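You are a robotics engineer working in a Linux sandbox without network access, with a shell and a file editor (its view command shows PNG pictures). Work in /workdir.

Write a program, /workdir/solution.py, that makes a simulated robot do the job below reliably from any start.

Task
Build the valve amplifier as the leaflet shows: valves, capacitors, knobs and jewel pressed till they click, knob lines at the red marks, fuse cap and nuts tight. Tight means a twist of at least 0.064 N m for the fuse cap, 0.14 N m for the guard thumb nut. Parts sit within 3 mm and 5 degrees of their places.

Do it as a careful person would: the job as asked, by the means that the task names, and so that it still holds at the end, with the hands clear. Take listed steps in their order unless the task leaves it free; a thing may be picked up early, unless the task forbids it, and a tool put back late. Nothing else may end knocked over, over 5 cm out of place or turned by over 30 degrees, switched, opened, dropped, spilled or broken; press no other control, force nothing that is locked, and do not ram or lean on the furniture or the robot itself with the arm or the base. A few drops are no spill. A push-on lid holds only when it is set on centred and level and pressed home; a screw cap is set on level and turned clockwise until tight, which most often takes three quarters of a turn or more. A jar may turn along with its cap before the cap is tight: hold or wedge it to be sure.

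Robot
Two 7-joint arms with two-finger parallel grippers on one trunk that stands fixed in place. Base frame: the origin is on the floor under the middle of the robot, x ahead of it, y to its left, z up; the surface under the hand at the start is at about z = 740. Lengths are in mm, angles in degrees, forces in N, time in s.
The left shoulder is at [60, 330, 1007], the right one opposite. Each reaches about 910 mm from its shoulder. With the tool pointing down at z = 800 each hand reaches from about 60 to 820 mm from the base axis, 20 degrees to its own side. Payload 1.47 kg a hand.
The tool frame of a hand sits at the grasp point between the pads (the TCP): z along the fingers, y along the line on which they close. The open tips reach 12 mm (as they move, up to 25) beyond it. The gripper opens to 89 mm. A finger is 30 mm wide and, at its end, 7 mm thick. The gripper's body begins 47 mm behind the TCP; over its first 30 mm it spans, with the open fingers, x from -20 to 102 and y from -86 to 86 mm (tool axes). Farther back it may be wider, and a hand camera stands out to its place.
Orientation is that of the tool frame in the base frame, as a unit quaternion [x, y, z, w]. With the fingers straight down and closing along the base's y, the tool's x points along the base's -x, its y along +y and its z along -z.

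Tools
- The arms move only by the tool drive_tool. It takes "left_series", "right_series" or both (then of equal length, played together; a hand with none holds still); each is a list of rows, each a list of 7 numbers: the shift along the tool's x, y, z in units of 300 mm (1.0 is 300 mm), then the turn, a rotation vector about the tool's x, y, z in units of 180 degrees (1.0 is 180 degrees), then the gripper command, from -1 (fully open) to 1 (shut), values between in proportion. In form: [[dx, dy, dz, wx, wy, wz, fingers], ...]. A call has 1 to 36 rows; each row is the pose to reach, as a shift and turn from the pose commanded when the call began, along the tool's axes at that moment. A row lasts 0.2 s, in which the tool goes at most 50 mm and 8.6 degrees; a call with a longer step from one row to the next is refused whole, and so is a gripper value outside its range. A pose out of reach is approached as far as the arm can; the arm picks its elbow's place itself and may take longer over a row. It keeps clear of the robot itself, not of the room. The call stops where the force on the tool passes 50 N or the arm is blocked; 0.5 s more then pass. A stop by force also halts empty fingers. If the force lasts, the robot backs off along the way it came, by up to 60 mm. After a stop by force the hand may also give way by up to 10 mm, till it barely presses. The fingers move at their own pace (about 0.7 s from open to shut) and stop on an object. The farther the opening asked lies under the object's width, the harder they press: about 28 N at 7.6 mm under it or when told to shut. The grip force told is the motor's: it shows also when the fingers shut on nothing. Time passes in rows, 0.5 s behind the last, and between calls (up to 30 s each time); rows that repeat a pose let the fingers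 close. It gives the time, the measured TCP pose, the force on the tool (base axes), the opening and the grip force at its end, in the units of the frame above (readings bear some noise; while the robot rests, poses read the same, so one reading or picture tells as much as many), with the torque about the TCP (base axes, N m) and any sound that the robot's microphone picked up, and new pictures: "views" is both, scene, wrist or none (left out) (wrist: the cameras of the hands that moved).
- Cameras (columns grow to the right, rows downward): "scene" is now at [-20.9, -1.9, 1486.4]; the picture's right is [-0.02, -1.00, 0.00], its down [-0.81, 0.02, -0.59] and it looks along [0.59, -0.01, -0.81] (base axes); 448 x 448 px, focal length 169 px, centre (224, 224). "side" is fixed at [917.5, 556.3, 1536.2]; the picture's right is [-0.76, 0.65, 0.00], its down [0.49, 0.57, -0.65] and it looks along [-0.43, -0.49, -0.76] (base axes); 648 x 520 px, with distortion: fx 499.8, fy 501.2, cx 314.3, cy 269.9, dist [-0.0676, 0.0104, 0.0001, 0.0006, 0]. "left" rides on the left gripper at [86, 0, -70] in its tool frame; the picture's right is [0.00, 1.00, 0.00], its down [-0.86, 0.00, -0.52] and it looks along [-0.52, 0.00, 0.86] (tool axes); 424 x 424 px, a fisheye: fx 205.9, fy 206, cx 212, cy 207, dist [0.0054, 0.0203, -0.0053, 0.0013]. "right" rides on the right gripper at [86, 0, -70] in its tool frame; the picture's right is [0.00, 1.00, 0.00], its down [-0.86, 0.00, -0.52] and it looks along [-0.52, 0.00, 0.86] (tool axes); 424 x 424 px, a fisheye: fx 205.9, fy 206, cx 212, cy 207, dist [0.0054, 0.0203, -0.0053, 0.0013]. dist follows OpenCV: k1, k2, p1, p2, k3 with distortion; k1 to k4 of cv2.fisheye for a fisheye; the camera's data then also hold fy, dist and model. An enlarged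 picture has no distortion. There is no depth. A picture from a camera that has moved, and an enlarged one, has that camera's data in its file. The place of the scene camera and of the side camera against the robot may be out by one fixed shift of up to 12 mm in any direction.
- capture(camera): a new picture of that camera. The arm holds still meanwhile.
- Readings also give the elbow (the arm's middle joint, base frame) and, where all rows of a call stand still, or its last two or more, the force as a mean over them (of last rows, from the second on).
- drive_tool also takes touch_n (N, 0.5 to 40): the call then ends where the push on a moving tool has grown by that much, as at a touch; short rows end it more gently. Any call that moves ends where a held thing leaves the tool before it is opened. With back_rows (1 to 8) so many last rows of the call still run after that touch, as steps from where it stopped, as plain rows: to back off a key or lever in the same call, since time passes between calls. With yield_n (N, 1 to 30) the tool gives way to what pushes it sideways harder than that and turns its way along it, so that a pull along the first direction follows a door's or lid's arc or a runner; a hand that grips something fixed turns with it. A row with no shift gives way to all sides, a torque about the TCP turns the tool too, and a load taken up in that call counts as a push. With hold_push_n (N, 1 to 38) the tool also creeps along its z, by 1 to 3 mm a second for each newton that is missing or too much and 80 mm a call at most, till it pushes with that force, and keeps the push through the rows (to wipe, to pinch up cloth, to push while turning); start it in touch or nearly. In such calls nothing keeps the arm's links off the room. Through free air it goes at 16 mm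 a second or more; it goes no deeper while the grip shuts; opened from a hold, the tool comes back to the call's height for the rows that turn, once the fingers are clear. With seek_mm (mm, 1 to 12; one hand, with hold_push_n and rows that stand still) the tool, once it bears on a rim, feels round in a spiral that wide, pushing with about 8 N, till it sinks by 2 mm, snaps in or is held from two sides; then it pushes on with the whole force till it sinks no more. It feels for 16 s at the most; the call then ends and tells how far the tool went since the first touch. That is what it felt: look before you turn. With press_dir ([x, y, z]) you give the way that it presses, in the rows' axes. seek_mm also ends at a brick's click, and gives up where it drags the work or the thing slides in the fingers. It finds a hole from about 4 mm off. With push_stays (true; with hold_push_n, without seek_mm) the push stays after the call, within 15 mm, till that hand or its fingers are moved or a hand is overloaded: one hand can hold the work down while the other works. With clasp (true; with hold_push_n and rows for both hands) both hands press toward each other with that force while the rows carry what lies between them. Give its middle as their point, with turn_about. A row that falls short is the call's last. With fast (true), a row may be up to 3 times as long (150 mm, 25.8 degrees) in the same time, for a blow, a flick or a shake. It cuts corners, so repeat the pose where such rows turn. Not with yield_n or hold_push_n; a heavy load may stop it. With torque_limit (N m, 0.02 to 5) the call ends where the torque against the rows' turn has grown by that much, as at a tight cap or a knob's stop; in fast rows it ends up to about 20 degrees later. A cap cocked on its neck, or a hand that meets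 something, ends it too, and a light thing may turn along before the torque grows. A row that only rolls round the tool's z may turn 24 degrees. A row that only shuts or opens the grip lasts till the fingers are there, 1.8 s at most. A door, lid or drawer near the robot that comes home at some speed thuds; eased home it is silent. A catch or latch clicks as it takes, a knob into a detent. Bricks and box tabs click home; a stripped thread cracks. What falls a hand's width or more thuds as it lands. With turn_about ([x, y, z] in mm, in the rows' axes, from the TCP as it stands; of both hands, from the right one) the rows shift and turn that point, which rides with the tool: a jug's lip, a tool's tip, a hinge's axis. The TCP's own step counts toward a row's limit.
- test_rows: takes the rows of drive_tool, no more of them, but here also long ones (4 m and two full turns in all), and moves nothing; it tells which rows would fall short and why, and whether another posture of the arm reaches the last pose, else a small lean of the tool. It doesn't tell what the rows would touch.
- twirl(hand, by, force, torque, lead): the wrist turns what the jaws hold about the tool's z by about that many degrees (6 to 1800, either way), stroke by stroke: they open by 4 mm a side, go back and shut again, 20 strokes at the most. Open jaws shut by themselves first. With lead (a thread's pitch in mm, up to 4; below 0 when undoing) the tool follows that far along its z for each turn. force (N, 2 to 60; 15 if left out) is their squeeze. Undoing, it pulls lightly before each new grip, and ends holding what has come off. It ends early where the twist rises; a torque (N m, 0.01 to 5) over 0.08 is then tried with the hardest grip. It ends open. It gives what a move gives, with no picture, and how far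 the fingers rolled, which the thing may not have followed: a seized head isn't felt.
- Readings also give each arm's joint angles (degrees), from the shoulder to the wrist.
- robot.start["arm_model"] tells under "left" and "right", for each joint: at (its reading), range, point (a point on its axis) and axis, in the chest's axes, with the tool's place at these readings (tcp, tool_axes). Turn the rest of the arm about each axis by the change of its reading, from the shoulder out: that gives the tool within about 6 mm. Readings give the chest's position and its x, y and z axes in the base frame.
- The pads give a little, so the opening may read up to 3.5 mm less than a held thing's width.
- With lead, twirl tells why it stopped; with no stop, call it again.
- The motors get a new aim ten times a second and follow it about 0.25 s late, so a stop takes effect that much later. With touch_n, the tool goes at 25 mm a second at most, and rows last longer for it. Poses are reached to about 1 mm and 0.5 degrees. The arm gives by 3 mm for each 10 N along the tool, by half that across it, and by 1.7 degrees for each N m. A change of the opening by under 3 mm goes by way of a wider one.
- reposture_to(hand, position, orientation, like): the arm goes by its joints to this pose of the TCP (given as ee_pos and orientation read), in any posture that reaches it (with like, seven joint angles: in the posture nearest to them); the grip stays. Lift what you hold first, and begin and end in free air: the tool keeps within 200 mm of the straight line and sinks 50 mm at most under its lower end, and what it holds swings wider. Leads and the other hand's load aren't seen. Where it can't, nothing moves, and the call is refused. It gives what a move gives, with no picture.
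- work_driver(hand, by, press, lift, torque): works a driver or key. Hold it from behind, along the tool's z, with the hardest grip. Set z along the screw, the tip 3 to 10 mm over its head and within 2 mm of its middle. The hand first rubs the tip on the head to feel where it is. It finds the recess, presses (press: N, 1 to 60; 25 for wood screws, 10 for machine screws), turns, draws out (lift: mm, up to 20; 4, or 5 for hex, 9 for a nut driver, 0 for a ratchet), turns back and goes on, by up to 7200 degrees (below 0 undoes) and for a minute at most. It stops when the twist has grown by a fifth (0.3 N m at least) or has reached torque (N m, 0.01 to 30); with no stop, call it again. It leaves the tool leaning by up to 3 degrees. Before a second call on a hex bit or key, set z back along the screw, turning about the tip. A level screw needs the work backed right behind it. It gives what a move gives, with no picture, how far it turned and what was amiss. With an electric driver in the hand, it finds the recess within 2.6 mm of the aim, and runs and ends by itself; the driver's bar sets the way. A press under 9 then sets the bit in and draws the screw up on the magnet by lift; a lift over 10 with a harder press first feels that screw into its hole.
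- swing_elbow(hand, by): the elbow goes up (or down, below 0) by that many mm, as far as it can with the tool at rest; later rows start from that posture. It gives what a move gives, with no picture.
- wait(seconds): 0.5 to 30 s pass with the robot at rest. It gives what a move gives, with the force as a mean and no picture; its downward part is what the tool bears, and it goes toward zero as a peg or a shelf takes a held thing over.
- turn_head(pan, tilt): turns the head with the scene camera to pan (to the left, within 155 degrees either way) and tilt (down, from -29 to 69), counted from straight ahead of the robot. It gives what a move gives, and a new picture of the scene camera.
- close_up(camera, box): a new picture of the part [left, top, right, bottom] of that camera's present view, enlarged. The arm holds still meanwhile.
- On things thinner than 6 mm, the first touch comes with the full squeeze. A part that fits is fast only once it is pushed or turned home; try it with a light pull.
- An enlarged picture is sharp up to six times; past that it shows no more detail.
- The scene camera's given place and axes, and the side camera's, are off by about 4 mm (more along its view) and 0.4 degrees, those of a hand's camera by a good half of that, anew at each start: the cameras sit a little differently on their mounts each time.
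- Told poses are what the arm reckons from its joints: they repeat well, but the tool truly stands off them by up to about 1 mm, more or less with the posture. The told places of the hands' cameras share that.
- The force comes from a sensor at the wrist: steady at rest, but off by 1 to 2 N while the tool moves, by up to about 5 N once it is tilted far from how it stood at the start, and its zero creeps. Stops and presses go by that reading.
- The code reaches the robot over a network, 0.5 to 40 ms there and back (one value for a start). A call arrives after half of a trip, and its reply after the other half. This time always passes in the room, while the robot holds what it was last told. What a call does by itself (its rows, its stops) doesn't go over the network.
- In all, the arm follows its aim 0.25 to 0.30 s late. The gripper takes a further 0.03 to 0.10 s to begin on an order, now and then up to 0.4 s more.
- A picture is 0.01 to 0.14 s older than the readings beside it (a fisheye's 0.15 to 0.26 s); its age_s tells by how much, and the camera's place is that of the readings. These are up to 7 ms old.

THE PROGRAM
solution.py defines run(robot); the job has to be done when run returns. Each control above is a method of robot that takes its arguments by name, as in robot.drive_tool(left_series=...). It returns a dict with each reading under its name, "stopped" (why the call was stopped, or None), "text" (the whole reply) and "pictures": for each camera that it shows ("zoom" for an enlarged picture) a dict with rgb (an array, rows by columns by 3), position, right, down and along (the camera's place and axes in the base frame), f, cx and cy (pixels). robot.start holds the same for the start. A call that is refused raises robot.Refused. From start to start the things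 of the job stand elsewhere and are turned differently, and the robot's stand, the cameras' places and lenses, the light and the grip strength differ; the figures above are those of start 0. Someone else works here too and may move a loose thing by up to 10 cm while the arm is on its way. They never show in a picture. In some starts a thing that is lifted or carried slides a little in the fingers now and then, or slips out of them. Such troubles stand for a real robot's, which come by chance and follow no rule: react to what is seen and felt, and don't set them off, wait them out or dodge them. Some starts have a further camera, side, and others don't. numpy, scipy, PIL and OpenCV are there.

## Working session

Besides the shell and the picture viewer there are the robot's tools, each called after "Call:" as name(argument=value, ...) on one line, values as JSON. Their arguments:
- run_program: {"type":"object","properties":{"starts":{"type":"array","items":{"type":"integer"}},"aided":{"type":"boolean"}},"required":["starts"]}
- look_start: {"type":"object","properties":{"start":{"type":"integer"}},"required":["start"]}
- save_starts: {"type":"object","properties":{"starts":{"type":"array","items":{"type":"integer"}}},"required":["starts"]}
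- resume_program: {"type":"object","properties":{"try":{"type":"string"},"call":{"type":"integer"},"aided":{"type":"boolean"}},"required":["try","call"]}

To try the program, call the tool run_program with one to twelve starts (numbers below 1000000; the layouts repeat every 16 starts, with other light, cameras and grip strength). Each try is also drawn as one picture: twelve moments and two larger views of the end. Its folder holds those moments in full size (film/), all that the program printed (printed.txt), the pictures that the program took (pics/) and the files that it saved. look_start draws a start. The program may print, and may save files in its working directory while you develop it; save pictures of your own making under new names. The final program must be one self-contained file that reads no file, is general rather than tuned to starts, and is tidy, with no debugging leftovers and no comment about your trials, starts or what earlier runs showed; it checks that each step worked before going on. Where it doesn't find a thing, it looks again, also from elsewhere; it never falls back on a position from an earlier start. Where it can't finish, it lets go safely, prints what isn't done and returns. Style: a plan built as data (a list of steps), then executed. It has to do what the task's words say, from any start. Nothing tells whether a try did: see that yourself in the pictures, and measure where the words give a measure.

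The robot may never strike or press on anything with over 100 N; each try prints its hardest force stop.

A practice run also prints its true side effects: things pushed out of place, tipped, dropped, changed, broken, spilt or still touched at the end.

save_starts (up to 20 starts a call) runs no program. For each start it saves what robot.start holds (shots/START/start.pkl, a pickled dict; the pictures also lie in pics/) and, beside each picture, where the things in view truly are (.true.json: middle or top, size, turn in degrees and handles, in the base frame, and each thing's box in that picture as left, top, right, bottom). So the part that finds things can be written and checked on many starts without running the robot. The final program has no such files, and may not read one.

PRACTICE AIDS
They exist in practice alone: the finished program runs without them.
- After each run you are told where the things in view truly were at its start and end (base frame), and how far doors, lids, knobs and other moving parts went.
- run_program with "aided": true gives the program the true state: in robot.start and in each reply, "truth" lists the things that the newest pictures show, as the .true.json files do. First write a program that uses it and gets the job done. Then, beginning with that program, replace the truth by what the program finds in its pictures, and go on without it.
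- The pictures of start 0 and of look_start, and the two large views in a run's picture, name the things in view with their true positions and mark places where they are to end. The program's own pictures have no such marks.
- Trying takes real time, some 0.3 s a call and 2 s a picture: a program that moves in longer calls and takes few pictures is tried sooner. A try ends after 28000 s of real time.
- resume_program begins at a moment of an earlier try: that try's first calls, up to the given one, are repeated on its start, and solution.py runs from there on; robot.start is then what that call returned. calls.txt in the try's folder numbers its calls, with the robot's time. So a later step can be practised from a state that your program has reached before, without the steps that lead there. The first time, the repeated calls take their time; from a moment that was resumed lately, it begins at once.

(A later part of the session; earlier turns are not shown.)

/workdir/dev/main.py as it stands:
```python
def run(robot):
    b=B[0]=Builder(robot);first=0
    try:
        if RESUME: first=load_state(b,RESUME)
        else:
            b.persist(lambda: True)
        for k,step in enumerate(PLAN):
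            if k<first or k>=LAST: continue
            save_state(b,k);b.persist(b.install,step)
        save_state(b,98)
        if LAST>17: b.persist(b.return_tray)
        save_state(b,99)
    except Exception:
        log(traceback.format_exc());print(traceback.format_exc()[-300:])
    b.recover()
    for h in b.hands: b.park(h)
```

```bash
cd /workdir && ls && wc -l src/*.py dev/*.py && cat dv.sh build.py
```

```text
__pycache__
build.py
dev
dv.sh
lg.sh
mk.sh
mont.py
pics
runs
shots
solution.py
src
start0
tools_dump.py
v
   106 src/a_geometry.py
   200 src/b_hand.py
    64 src/c_view.py
   188 src/d_shapes.py
   120 src/e_things.py
   123 src/f_search.py
   178 src/g_bench.py
   218 src/h_grasp.py
   430 src/i_work.py
    15 src/j_main.py
    81 dev/ba.py
    34 dev/debug.py
    26 dev/e1.py
    17 dev/e10.py
    26 dev/e11.py
    28 dev/e2.py
    29 dev/e3.py
    30 dev/e4.py
    24 dev/e5.py
    11 dev/e6.py
    25 dev/e7.py
    32 dev/e8.py
    41 dev/e9.py
   111 dev/lib0.py
     6 dev/load.py
    16 dev/main.py
    34 dev/meas.py
    21 dev/meas2.py
    43 dev/meas3.py
    31 dev/off.py
    15 dev/show.py
    19 dev/t1.py
    17 dev/t10.py
    27 dev/t11.py
    11 dev/t12.py
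    12 dev/t13.py
    12 dev/t2.py
    12 dev/t3.py
    22 dev/t4.py
    18 dev/t5.py
    24 dev/t6.py
    14 dev/t7.py
    14 dev/t8.py
    10 dev/t9.py
  2535 total
#!/bin/bash
# dev build: ./dv.sh [state.pkl] [last]
cd /workdir; (cat src/[a-i]_*.py dev/debug.py; echo "RESUME='$1'; LAST=${2:-99}"; cat ${3:-dev/main.py}) > solution.py; python3 -m py_compile solution.py
"""final build: strips the log lines"""
import glob,re,py_compile
L=[]
for f in sorted(glob.glob('/workdir/src/[a-j]_*.py')): L+=open(f).read().rstrip('\n').split('\n')+['','']
out=[l for l in L if not re.match(r'\s*log(_\w+)?\(',l) and not l.endswith('# dev')]
open('/workdir/solution.py','w').write('\n'.join(out).rstrip('\n')+'\n');py_compile.compile('/workdir/solution.py',doraise=True)
print(len(out),'lines; longest',max(map(len,out)))
```

```bash
cd /workdir && cat src/a_geometry.py src/b_hand.py src/c_view.py
```

```text
"""Builds the valve amplifier of the leaflet, part by part.

Lengths are in mm, angles in degrees, forces in N. Poses are 4 x 4 matrices in the base frame.
A part's own frame has its origin in the middle of its foot and z along its axis.
"""
import copy
import re
from contextlib import suppress
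from dataclasses import dataclass
from functools import cache
from itertools import product

import cv2
import numpy as np
from scipy.linalg import block_diag
from scipy.spatial.transform import Rotation

TABLE = 740.0
UP = np.array([0.0, 0.0, 1.0])


class Trouble(Exception):
    """A step did not work, and may be tried anew."""


class Defeat(Exception):
    """The job cannot be finished."""


# ---------------------------------------------------------------- geometry

def wrap(angle):
    return (angle + 180.0) % 360.0 - 180.0


def unit(v):
    v = np.asarray(v, float)
    return v / np.maximum(np.linalg.norm(v, axis=-1, keepdims=True), 1e-9)


def span(a, b):
    """The distance between points as seen from above."""
    return np.linalg.norm(np.subtract(a, b)[..., :2], axis=-1)


def bearing(v):
    return np.degrees(np.arctan2(v[1], v[0]))


def heading(angle):
    a = np.radians(angle)
    return np.stack([np.cos(a), np.sin(a), np.zeros_like(a, float)], -1)


def shift(x=0.0, y=0.0, z=0.0):
    pose = np.eye(4)
    pose[:3, 3] = x, y, z
    return pose


def turn(x=0.0, y=0.0, z=0.0):
    """The turn by this rotation vector."""
    pose = np.eye(4)
    pose[:3, :3] = cv2.Rodrigues(np.radians([x, y, z]))[0]
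    return pose


def turn_of(pose):
    return Rotation.from_matrix(pose[:3, :3]).as_rotvec(degrees=True)


def inverse(pose):
    return np.linalg.inv(pose)


def angle_between(a, b):
    return np.linalg.norm(turn_of(inverse(a) @ b))


def apply(pose, points):
    return np.asarray(points, float) @ pose[:3, :3].T + pose[:3, 3]


def standing(x, y, z, yaw=0.0):
    return shift(x, y, z) @ turn(z=yaw)


def yaw_of(pose):
    """The bearing of a pose's x axis, also when it leans about its y axis."""
    y = pose[:3, 1]
    return bearing(np.cross(y, UP if pose[2, 2] > 0 else -UP))


def tilt_of(pose):
    return np.degrees(np.arccos(np.clip(pose[2, 2], -1, 1)))


def corners(box):
    return np.array(list(product(box[0:2], box[2:4], box[4:6])), float)


def downward(place, yaw, lean=0.0):
    """A tool pose with the camera toward yaw and the fingers leant that way from straight down."""
    return shift(*place) @ turn(z=yaw) @ turn(x=180) @ turn(y=lean)


# ---------------------------------------------------------------- hands

OPEN = 89.0
CLEAR = TABLE + 200
CAMERA_MOUNT = shift(86, 0, -70) @ turn(y=-31.15) @ turn(z=90)
FISHEYE_F, FISHEYE_CENTRE, FISHEYE_K = 205.9, (212.0, 207.0), (0.0054, 0.0203, -0.0053, 0.0013)


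def tip_reach(width):
    """How far the finger tips stand beyond the TCP at this opening."""
    return np.sqrt(55.0 ** 2 - (width / 2 - 9) ** 2) - 29.9


def gripper_boxes(width):
    """Fingers, knuckles, body and camera as boxes (x0, x1, y0, y1, z0, z1) in the tool frame."""
    tip, inner = tip_reach(width), width / 2
    finger = [(16, inner, inner + 7, tip - 10, tip), (16, inner, inner + 14, tip - 46, tip - 10),
              (14, inner, inner + 25, tip - 56, tip - 46), (10, inner, inner + 40, tip - 66, tip - 56),
              (8, inner, min(inner + 51, 86), tip - 95, tip - 66)]
    boxes = [(-x, x, *sorted((s * y0, s * y1)), z0, z1) for x, y0, y1, z0, z1 in finger for s in (-1, 1)]
    return boxes + [(-23, 23, -52, 52, -80, -47), (-37, 37, -52, 52, -153, -80), (-60, -30, -22, 22, -120, -84),
                    (74, 110, -13, 13, -100, -66), (37, 80, -6, 6, -130, -90), (-45, 45, -45, 45, -200, -153)]


@cache
def gripper_corners(width):
    return np.concatenate([corners(box) for box in gripper_boxes(width)])


def camera_at(eye, yaw, lean):
    """The tool pose that puts the camera here."""
    pose = downward((0, 0, 0), yaw, lean)
    return shift(*(eye - apply(pose, CAMERA_MOUNT[:3, 3]))) @ pose


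class Hand:
    """One arm with its gripper and camera. load is the part it holds, and grip that part's pose in the tool frame."""

    def __init__(self, robot, readings, side):
        self.robot, self.readings, self.side = robot, readings, side
        self.sign = 1 if side == 'left' else -1
        self.shoulder = np.array(robot.start['arm_model'][side]['point'][0]) + robot.start['chest position']
        self.camera = CAMERA_MOUNT.copy()
        self.opening = OPEN
        self.load = self.grip = None
        self.sounds = []

    def read(self, name):
        return np.array(self.readings[f'{self.side}_{name}'], float)

    @property
    def pose(self):
        pose = shift(*self.read('ee_pos'))
        pose[:3, :3] = Rotation.from_quat(self.read('orientation')).as_matrix()
        return pose

    @property
    def width(self):
        return float(self.read('grip_width'))

    @property
    def force(self):
        return self.read('contact_force')

    @property
    def clicked(self):
        """Whether a part has clicked home, and not come off again, since the sounds were cleared."""
        heard = [word for line in self.sounds for word in re.findall('snap|pop', line)]
        return heard[-1:] == ['snap']

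    @property
    def twist(self):
        """The torque on the tool against a clockwise turn."""
        return self.read('moment')[2]

    @property
    def dropped(self):
        return bool(self.load) and self.width < 0.5 * self.load.kind.shape.size[1]

    @property
    def held(self):
        """The pose of the load."""
        return self.pose @ self.grip

    def call(self, control, **arguments):
        reply = getattr(self.robot, control)(**arguments)
        self.readings.update(reply)
        self.sounds += [line for line in reply['text'].splitlines() if line.startswith('heard')]
        log_call(self, control, arguments, reply)
        if self.dropped:
            raise Trouble(f'the {self.load.kind.name} slipped out of the fingers')
        return reply

    def wrist(self, pose):
        """Where the wrist's centre lies at this tool pose."""
        axis = pose[:3, 2]
        flange = pose[:3, 3] - 247 * axis
        out = flange - self.shoulder
        return flange - 76 * unit(out - axis * (out @ axis))

    def spare_reach(self, pose):
        return 648.5 - np.linalg.norm(self.wrist(pose) - self.shoulder)

    def roll(self, pose):
        """About what the last joint reads at this tool pose, counted counterclockwise from above."""
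        axis = pose[:3, 2]
        out = pose[:3, 3] - 247 * axis - self.wrist(pose)
        return np.degrees(np.arctan2(-np.cross(out, pose[:3, 0]) @ axis, out @ pose[:3, 0]))

    def drive(self, steps, **options):
        """Plays poses given in the tool's frame. Tells why it stopped, if it did."""
        fingers = float(1 - 2 * np.clip(self.opening, 0, OPEN) / OPEN)
        rows = [[*(step[:3, 3] / 300).tolist(), *(turn_of(step) / 180).tolist(), fingers] for step in steps]
        return self.call('drive_tool', **{self.side + '_series': rows}, **options)['stopped']

    def move(self, goal, step=40.0, rest=0, **options):
        """Goes along a straight line. Tells why it stopped, if it did."""
        way = inverse(self.pose) @ goal
        count = int(max(np.linalg.norm(way[:3, 3]) / step, np.linalg.norm(turn_of(way)) / 7.5)) + 1
        count = min(count, 36 - rest)
        steps = [shift(*way[:3, 3] * k / count) @ turn(*turn_of(way) * k / count) for k in range(1, count + 1)]
        return self.drive(steps + [way] * rest, **options)

    def go(self, goal, step=40.0, rest=0, **options):
        """Goes along a straight line through free air."""
        if self.move(goal, step, rest, **options) and np.linalg.norm((goal - self.pose)[:3, 3]) > 3:
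            raise Trouble(f'the {self.side} hand was stopped on its way')

    def nudge(self, way, step=10.0, rest=0, **options):
        """Shifts the tool's aim by this much in the base frame, also while the tool bears on something."""
        return self.move(shift(*way) @ self.pose, step, rest, **options)

    def spin(self, angle, step, rest=0, **options):
        """Rolls the tool clockwise round its axis, by less than half a turn. Tells why it stopped, if it did."""
        count = int(abs(angle) / step) + 1
        return self.drive([turn(z=angle * min(k / count, 1)) for k in range(1, count + rest + 1)], **options)

    def set_opening(self, opening):
        self.opening = opening
        self.drive([np.eye(4)] * 2)

    def drawn_in(self, pose):
        """This pose, shifted toward the shoulder till the arm reaches it."""
        inward = heading(bearing(self.shoulder - pose[:3, 3]))
        poses = (shift(*inward * k) @ pose for k in range(0, 400, 3))
        return next((near for near in poses if self.spare_reach(near) > 8), pose)

    def headroom(self, pose):
        """How far this pose is to be lifted for the gripper and its load to pass over all that is on the table."""
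        lowest = apply(pose, gripper_corners(20))[:, 2].min()
        if self.load:
            lowest = min(lowest, apply(pose @ self.grip, self.load.kind.shape.surface())[:, 2].min())
        return max(CLEAR - lowest, 0)

    def above(self, pose):
        return self.drawn_in(shift(z=self.headroom(pose)) @ pose)

    def rise(self):
        """Goes straight up, or as nearly so as the arm's reach allows."""
        pose = self.pose
        if (lift := self.headroom(pose)) > 8:
            heights = np.linspace(0, lift, int(lift / 25) + 2)[1:]
            self.drive([inverse(pose) @ self.drawn_in(shift(z=z) @ pose) for z in heights])

    def reposture(self, goal):
        """Goes to a pose by the joints, with the elbow up. Tells whether the arm found a way there."""
        swing = -self.sign * bearing(self.wrist(goal) - self.shoulder)
        try:
            self.call('reposture_to', hand=self.side, position=goal[:3, 3].tolist(),
                      orientation=Rotation.from_matrix(goal[:3, :3]).as_quat().tolist(),
                      like=[float(swing), 0, 0, 100, 0, 90, float(self.sign * self.roll(goal))])
        except self.robot.Refused:
            log('REFUSED', goal[:3, 3])
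            return False
        return True

    def travel(self, goal):
        """Goes to the place above a pose, by way of the height where nothing is in the way."""
        goal = self.above(goal)
        self.rise()
        way = inverse(self.pose) @ goal
        far = np.linalg.norm(way[:3, 3]) > 120 or np.linalg.norm(turn_of(way)) > 35
        if (far or abs(self.roll(goal) - self.roll(self.pose)) > 90) and not self.reposture(goal):
            self.go(self.above(downward(self.pose[:3, 3], yaw_of(self.pose))))
            self.reposture(self.above(downward(goal[:3, 3], yaw_of(goal))))
        self.go(goal, rest=1)

    def picture(self, middle, radius):
        """An enlarged picture of the ball of this radius round a point."""
        pose = self.pose
        ray = apply(inverse(pose @ self.camera), middle)
        off_axis = np.arccos(ray[2] / np.linalg.norm(ray))
        bent = off_axis * (1 + sum(k * off_axis ** (2 * n + 2) for n, k in enumerate(FISHEYE_K)))
        half = np.clip(FISHEYE_F * np.arctan(radius / np.linalg.norm(ray)), 35, 150)
        centre = np.clip(FISHEYE_CENTRE + FISHEYE_F * bent * unit(ray[:2]), half, 424 - half)
        reply = self.robot.close_up(camera=self.side, box=[round(v) for v in (*(centre - half), *(centre + half))])
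        log_picture(self, reply, pose)
        return View(self, reply['pictures']['zoom'], pose, self.width)


# ---------------------------------------------------------------- pictures

BRIGHT, DARK = (0.33, 0.34, 0.33), (-0.5, -0.35, -0.15)
BLUE, YELLOW, RED = (-0.7, 0.0, 0.7), (0.6, 0.4, -1.0), (1.0, -0.7, -0.3)


def sample(image, pixels):
    if not pixels.size:
        return np.zeros(pixels.shape[:-1] + image.shape[2:])
    flat = pixels.reshape(-1, pixels.shape[-2], 2).astype(np.float32)
    found = cv2.remap(image, flat, None, cv2.INTER_LINEAR, borderMode=cv2.BORDER_REPLICATE)
    return found.reshape(pixels.shape[:-1] + image.shape[2:])


class View:
    """An enlarged picture of a hand's camera. Colours are logarithms, so that shade only adds a constant."""

    def __init__(self, hand, picture, tool, width):
        axes = np.array([picture['right'], picture['down'], picture['along']]).T
        self.hand, self.tool = hand, tool.copy()
        self.tool[:3, :3] = Rotation.from_matrix(axes @ CAMERA_MOUNT[:3, :3].T).as_matrix()
        self.f, self.centre = picture['f'], np.array([picture['cx'], picture['cy']]) - 0.5
        self.colours = cv2.GaussianBlur(np.log(picture['rgb'].astype(np.float32) + 10), (0, 0), 0.8)
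        self.clear = np.pad(np.ones(np.subtract(self.colours.shape[:2], 4), np.float32), 2)
        self.tones = {}
        for box in gripper_boxes(width)[:6]:
            self.hide(apply(self.tool, corners(box)))

    @property
    def camera(self):
        return self.tool @ self.hand.camera

    def copy(self):
        """The same picture, in which things can be hidden without hiding them in this one."""
        twin = copy.copy(self)
        twin.clear = self.clear.copy()
        return twin

    def project(self, points):
        camera = self.camera
        rays = (points - camera[:3, 3]) @ camera[:3, :3]
        return self.centre + self.f * rays[..., :2] / np.maximum(rays[..., 2:], 1.0)

    def hide(self, points):
        """Leaves out the part of the picture that a convex thing covers."""
        pixels = np.clip(self.project(points), -5000, 5000).astype(np.int32)
        cv2.fillConvexPoly(self.clear, cv2.convexHull(pixels), 0.0)

    def shows(self, pixels):
        return sample(self.clear, pixels) > 0.99

    def toned(self, tone):
        if tone not in self.tones:
            self.tones[tone] = self.colours @ np.float32(tone)
        return self.tones[tone]


def slopes(image, blur, shade=0.0):
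    """The direction in which the image falls off, of nearly unit length at clear edges, less this share of shade."""
    smooth = cv2.GaussianBlur(image, (0, 0), blur) - shade * cv2.GaussianBlur(image, (0, 0), 2 * blur)
    fall = -np.dstack([cv2.Sobel(smooth, -1, 1, 0), cv2.Sobel(smooth, -1, 0, 1)]) / 8
    return fall / np.sqrt((fall ** 2).sum(2, keepdims=True) + (0.03 / blur) ** 2)
```

```bash
cd /workdir && cat src/d_shapes.py src/e_things.py
```

```text
# ---------------------------------------------------------------- shapes

def edge(points, along, outward, sign, shown=UP, hidden=0.0):
    """Rows of: point, direction, outward, a face that must be in sight, one that must not, and a sign.

    The sign is 1 where the shape's tone is stronger inside the edge, -1 where it is weaker, 0 if unknown.
    """
    return np.stack(np.broadcast_arrays(points, along, outward, shown, hidden, float(sign)), 1)


def ring(x, y, z, radius, sign, count=20, arc=(0, 360)):
    outward = heading(np.linspace(*arc, count, endpoint=False))
    return edge((x, y, z) + radius * outward, np.cross(UP, outward), outward, sign)


def stroke(start, end, outward, sign, count=10, **faces):
    points = np.linspace(start, end, count + 2)[1:-1]
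    return edge(points, unit(np.subtract(end, start)), unit(outward), sign, **faces)


def polygon(points, z, sign, count):
    """The sides of a level polygon whose corners run counterclockwise."""
    points = np.array([(*point, z) for point in points], float)
    return np.concatenate([stroke(a, b, np.cross(b - a, UP), sign, count)
                           for a, b in zip(points, np.roll(points, -1, 0))])


def rectangle(x, y, z, half_x, half_y, sign, count):
    return polygon([(x - half_x, y - half_y), (x + half_x, y - half_y), (x + half_x, y + half_y),
                    (x - half_x, y + half_y)], z, sign, count)


def block(size, count):
    """The outline of a box that stands on the origin."""
    half, found = np.array(size) / 2, []
    for shown, hidden in product(np.concatenate([np.eye(3), -np.eye(3)]), repeat=2):
        along = np.cross(shown, hidden)
        if along.any():
            middle = (shown + hidden + UP) * half
            found.append(stroke(middle - along * half, middle + along * half, shown + hidden, 1,
                                int(count * abs(along @ half) / half.max()), shown=shown, hidden=hidden))
    return np.concatenate(found)


def box_points(size, step=6):
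    """Points on the faces of a box that stands on the origin."""
    half = np.array(size) / 2
    points = np.array(list(product(*(np.linspace(-h, h, int(2 * h / step) + 2) for h in half))))
    return points[(abs(points) == half).any(1)] + half * UP


def cylinder_points(radius, height):
    around = radius * heading(np.arange(0, 360, 20))
    return np.concatenate([around + z * UP for z in np.linspace(0, height, int(height / 6) + 2)] + [[height * UP]])


@dataclass(eq=False)
class Flat:
    """A shape with fixed edges."""
    tone: tuple
    size: tuple
    lines: np.ndarray

    def edges(self, eye):
        return self.lines

    def surface(self):
        return box_points(self.size)


@dataclass(eq=False)
class Round:
    """Cylinders (radius, from, to) on top of each other, topped by rings (radius, sign) or a dome of some radius."""
    tone: tuple
    sections: tuple
    rings: tuple = ()
    dome: float = 0.0
    sign: int = 1

    @property
    def size(self):
        return 2 * self.sections[0][0], 2 * self.sections[0][0], self.sections[-1][2] + self.dome

    def surface(self):
        return cylinder_points(self.size[0] / 2, self.size[2])

    def edges(self, eye):
        (foot, low, _), (head, _, top) = self.sections[0], self.sections[-1]
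        around = heading(np.arange(0, 360, 12))
        along = np.cross(UP, around)
        found = [ring(0, 0, top, radius, sign) for radius, sign in self.rings]
        for radius, start, end in self.sections:
            grazing = np.degrees(np.arccos(radius / max(np.hypot(*eye[:2]), radius)))
            for outward in heading(bearing(eye) + np.array([-grazing, grazing])) if grazing > 30 else ():
                found.append(stroke(radius * outward + start * UP, radius * outward + end * UP, outward, self.sign,
                                    int((end - start) / 6) + 3, shown=unit(eye - end * UP)))
            if end < top:
                found.append(edge(radius * around + end * UP, along, UP, self.sign, around - 0.3 * unit(eye)))
        for radius, z, face in ((foot, low, -UP), (head, top, UP))[:1 if self.dome else 2]:
            for shown, hidden in ((face, around), (around, face)):
                found.append(edge(radius * around + z * UP, along, around + face, self.sign, shown, hidden))
        if self.dome:
            sight, sine = unit(eye - top * UP), self.dome / np.linalg.norm(eye - top * UP)
            across = unit(np.cross(sight, UP + 1e-3))
            normals = sine * sight + np.sqrt(1 - sine ** 2) * around @ [across, np.cross(sight, across), sight]
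            normals = normals[normals[:, 2] > 0]
            found.append(edge(top * UP + self.dome * normals, unit(np.cross(sight, normals)), normals, self.sign, sight))
        return np.concatenate(found)


def edges_seen(shape, pose, view):
    """Points of a shape's edges that face the camera, the way across each as seen from there, and their signs."""
    eye = apply(inverse(pose), view.camera[:3, 3])
    points, along, outward, shown, hidden, signs = shape.edges(eye).transpose(1, 0, 2)
    sight = eye - points
    across = unit(np.cross(sight, along))
    across *= np.sign((across * outward).sum(1, keepdims=True))
    keep = ((shown * sight).sum(1) > 0) & ((hidden * sight).sum(1) <= 0)
    return apply(pose, points[keep]), across[keep] @ pose[:3, :3].T, signs[keep, 0]


def match_edges(shape, pose, view, window):
    """For each edge point in the picture: where it is, the way across, how far off the edge is, and how clear."""
    points, across, signs = edges_seen(shape, pose, view)
    keep = view.shows(view.project(points))
    points, across, signs = points[keep], across[keep], signs[keep]
    if not len(points):
        return points, across, signs, signs, signs
    pixel = np.linalg.norm(points - view.camera[:3, 3], axis=1) / view.f
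    step = np.maximum(window / 12, pixel / 4)
    stops = np.arange(-16, 17)
    profile = sample(view.toned(shape.tone), view.project(points[:, None] + (step[:, None] * stops)[..., None]
                                                          * across[:, None]))
    drop = profile[:, :-4] - profile[:, 4:]
    drop = np.where(signs[:, None] == 0, abs(drop), drop * signs[:, None])
    rows, peak = np.arange(len(drop)), 1 + (drop * (1 - 0.5 * (stops[2:-2] / 14) ** 2))[:, 1:-1].argmax(1)
    before, at, after = (drop[rows, peak + k] for k in (-1, 0, 1))
    fine = np.clip((before - after) / np.minimum(2 * (before - 2 * at + after), -1e-6), -1, 1)
    clear = np.clip(at / np.minimum(4 * step / pixel, 3) / 0.03 - 0.2, 0, 1) * (abs(peak - 14) < 13)
    return points, across, (peak - 14 + fine) * step, clear, pixel


def fit(shape, pose, views, spread, windows, frame=np.eye(4), hands=()):
    """Moves a pose till the shape's edges lie on those in the pictures.

    spread tells how far it may shift and turn along the frame's axes. The cameras of these hands are corrected too.
    """
    pivot = apply(pose, UP * shape.size[2] / 2)
    jitter = 6 + 6 * len(hands)
    spread = np.array([*spread, *(3, 3, 3, 0.3, 0.3, 0.3) * len(hands), *(0.3,) * 3 * len(views)]) + 1e-4
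    axes = block_diag(frame[:3, :3], frame[:3, :3], np.eye(len(spread) - 6))
    stiffness = axes / spread ** 2 @ axes.T
    state, first, mounts = np.zeros(len(spread)), pose, [hand.camera for hand in hands]
    for window in windows:
        rows, offsets, weights = [np.zeros((0, len(state)))], [[]], [[]]
        for n, view in enumerate(views):
            own = slice(jitter + 3 * n, jitter + 3 * n + 3)
            points, across, offset, clear, pixel = match_edges(shape, shift(*state[own]) @ pose, view, window)
            row = np.zeros((len(points), len(state)))
            row[:, :3] = row[:, own] = across
            row[:, 3:6] = np.radians(np.cross(points - pivot - state[:3], across))
            if view.hand in hands:
                camera, k = view.camera, 6 + 6 * hands.index(view.hand)
                row[:, k:k + 3] = -across @ camera[:3, :3]
                row[:, k + 3:k + 6] = -np.radians(np.cross(points - camera[:3, 3], across)) @ camera[:3, :3]
            rows.append(row)
            offsets.append(offset)
            weights.append(clear / np.maximum(window / 2, pixel) ** 2)
        rows, offsets, weights = map(np.concatenate, (rows, offsets, weights))
        change = np.zeros(len(state))
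        for _ in range(5):
            trust = weights / (1 + 6 * weights * (offsets - rows @ change) ** 2)
            change = np.linalg.solve(rows.T @ (rows * trust[:, None]) + stiffness,
                                     rows.T @ (trust * offsets) - stiffness @ state)
        state += change
        pose = shift(*(pivot + state[:3])) @ turn(*state[3:6]) @ shift(*-pivot) @ first
        for k, (hand, mount) in enumerate(zip(hands, mounts), 1):
            hand.camera = mount @ shift(*state[6 * k:6 * k + 3]) @ turn(*state[6 * k + 3:6 * k + 6])
    return pose


def support(shape, pose, views):
    """The share of a shape's edges that the pictures bear out."""
    found = [match_edges(shape, pose, view, 2.0)[2:] for view in views]
    offset, clear, pixel = (np.concatenate(column) for column in zip(*found))
    return float((clear * np.exp(-(offset / (0.6 + 0.5 * pixel)) ** 2)).sum() / (len(clear) + 10))


# ---------------------------------------------------------------- the amplifier and its parts

DECK = 49.0
TRAY_FLOOR, TRAY_RIM, TRAY_NESTS, PLATE_RAILS = 6.0, 10.0, 14.0, 15.0


def chassis_lines():
    lines = [rectangle(0, 60, 93.6, 32.4, 25.4, 0, 10), ring(100, -70, 68.6, 7, -1, 12),
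             ring(100, -70, 69, 3.9, -1, 8), ring(-100, -70, 55.4, 3.85, 1, 8)]
    for s in (-1, 1):
        lines += [ring(78 * s, 60, 58.5, 14.1, -1), ring(78 * s, 60, 59.2, 5.7, 0, 10),
                  ring(112 * s, -12, 150.7, 2, 0, 8), ring(35 * s, -70, 62.3, 2.25, 0, 8),
                  polygon([(35 * s - 3.5, -49), (35 * s, -55.5), (35 * s + 3.5, -49)], 50, -1, 4),
                  stroke((129.8 * s, -90, DECK), (129.8 * s, 90, DECK), (s, 0, 0), 1, 30),
                  stroke((-125, 94.9 * s, 48.6), (125, 94.9 * s, 48.6), (0, s, 0), 0, 20)]
        for x, outer, inner in ((22, 17.35, 14.5), (64, 13.85, 11.0)):
            lines += [ring(x * s, -12, 58, outer, 1, 20, (-70, 250)), ring(x * s, -12, 58, inner, -1, 20, (-70, 250))]
    return np.concatenate(lines)


def plate_lines():
    slots = [rectangle(x, 0, 4, 3, 16, 1, 3) for x in np.linspace(-75, 75, 8)]
    return np.concatenate([block((254, 54, 4), 30), ring(-112, 0, 4, 3.8, 1, 12), ring(112, 0, 4, 3.8, 1, 12), *slots])


def stripe(start, end, width, shown):
    """The two long edges of a mark that lies in a part's plane y = 0."""
    return np.concatenate([stroke(np.add(start, side * width / 2), np.add(end, side * width / 2), side, 1, 5,
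                                  shown=shown) for side in np.array([(0, 1, 0), (0, -1, 0)])])


def valve_key(radius):
    return Flat(YELLOW, (0, 0, 0), stripe((radius + 0.5, 0, 5), (radius + 4, 0, 5), 2.6, (1, 0, 0.15)))


def chassis_points():
    stubs = [(s * x, y, radius, top) for s in (-1, 1) for x, y, radius, top in (
        (78, 60, 14, 59), (22, -12, 17.5, 58), (64, -12, 14, 58), (35, -70, 3, 62.4), (112, -12, 3, 150.7))]
    stubs += [(100, -70, 7, 69), (-100, -70, 4, 55.4)]
    return np.concatenate([box_points((280, 190, DECK + 1), 8), apply(shift(0, 60, DECK), box_points((66, 52, 45))),
                           *(cylinder_points(radius, top - DECK) + (x, y, DECK) for x, y, radius, top in stubs)])


@dataclass(eq=False)
class Kind:
    """A kind of part. tips is how high above its foot the finger tips take it. Its mark lies toward its x axis."""
    name: str
    shape: object
    tips: float
    mark: object = None
    plug: object = None
    glass: object = None

    @property
    def round(self):
        return isinstance(self.shape, Round)

    @property
    def rolls(self):
        """Whether it may be found on its side."""
        return self.round and self.shape.size[2] > 1.5 * self.shape.size[0]


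CHASSIS = Flat(BRIGHT, (280, 190, DECK), chassis_lines())
CHASSIS_POINTS = chassis_points()
TRAYS = [Flat(BLUE, (x, y, TRAY_RIM), block((x, y, TRAY_RIM), 40)) for x, y in ((280, 240), (230, 230))]

CAPACITOR = Kind('capacitor', Round(BLUE, ((12.4, 9.2, 55),), ((9.1, -1),)), 15,
                 plug=Round(BRIGHT, ((4.5, 0, 8),), sign=0))
COVER = Kind('transformer cover', Flat(RED, (72, 58, 50), block((71.4, 57.4, 49.6), 12)), 22)
LARGE_VALVE = Kind('large valve', Round(DARK, ((14, 0.2, 20), (13.5, 20, 59.5)), dome=14.1), 22, valve_key(14),
                   glass=Round(BLUE, ((13.5, 20, 59.5),), dome=14.1))
SMALL_VALVE = Kind('small valve', Round(DARK, ((10.3, 0.2, 46),), dome=10.6), 21, valve_key(10.5),
                   glass=Round(BLUE, ((10, 20, 46),), dome=10.6))
FUSE = Kind('fuse', Round(BRIGHT, ((3, 0, 32),), ((3, 1),), sign=0), 22)
FUSE_CAP = Kind('fuse cap', Round(DARK, ((10.5, 0.6, 21.9),)), 8)
JEWEL = Kind('jewel', Round(RED, ((8, 0.6, 13.7),)), 5)
KNOB = Kind('knob', Round(DARK, ((13, 0.6, 17.8),)), 6,
            Flat(BRIGHT, (0, 0, 0), stripe((2, 0, 18), (12, 0, 18), 1.6, UP)))
SLEEVE = Kind('sleeve', Round(BRIGHT, ((8, 0.4, 84.9),), ((7.8, 1), (3.6, -1)), sign=0), 50)
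PLATE = Kind('guard plate', Flat(DARK, (254, 54, 4), plate_lines()), -3)
NUT = Kind('thumb nut', Round(YELLOW, ((9.9, 5, 14),), ((3.4, -1),)), 5)
KINDS = [PLATE, COVER, CAPACITOR, KNOB, FUSE_CAP, JEWEL, NUT, SLEEVE, LARGE_VALVE, SMALL_VALVE, FUSE]


@dataclass
class Step:
    """One part to fit. seat is where its foot ends in the chassis' frame, entry how far over that it meets its seat.

    facings are the bearings allowed to its x axis. It is pressed till it clicks, or turned till it takes a twist (N m).
    """
    kind: Kind
    seat: tuple
    entry: float
    facings: tuple = tuple(range(0, 360, 15))
    click: bool = False
    twist: float = 0.0


PLAN = [
    Step(CAPACITOR, (-78, 60, 50), 9, click=True),
    Step(CAPACITOR, (78, 60, 50), 9, click=True),
    Step(COVER, (0, 60, DECK), 45, (0, 180)),
    Step(SMALL_VALVE, (-64, -12, DECK), 9, (-90,), click=True),
    Step(LARGE_VALVE, (-22, -12, DECK), 9, (-90,), click=True),
    Step(LARGE_VALVE, (22, -12, DECK), 9, (-90,), click=True),
    Step(SMALL_VALVE, (64, -12, DECK), 9, (-90,), click=True),
    Step(FUSE, (100, -70, DECK), 20),
    Step(FUSE_CAP, (100, -70, 63), 18, twist=0.12),
    Step(JEWEL, (-100, -70, DECK), 6.5, click=True),
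    Step(KNOB, (-35, -70, 52), 10.5, (90,), click=True),
    Step(KNOB, (35, -70, 52), 10.5, (90,), click=True),
    Step(SLEEVE, (-112, -12, DECK), 102),
    Step(SLEEVE, (112, -12, DECK), 102),
    Step(PLATE, (0, -12, 134), 17, (0, 180)),
    Step(NUT, (-112, -12, 138), 13, twist=0.22),
    Step(NUT, (112, -12, 138), 13, twist=0.22),
]
```

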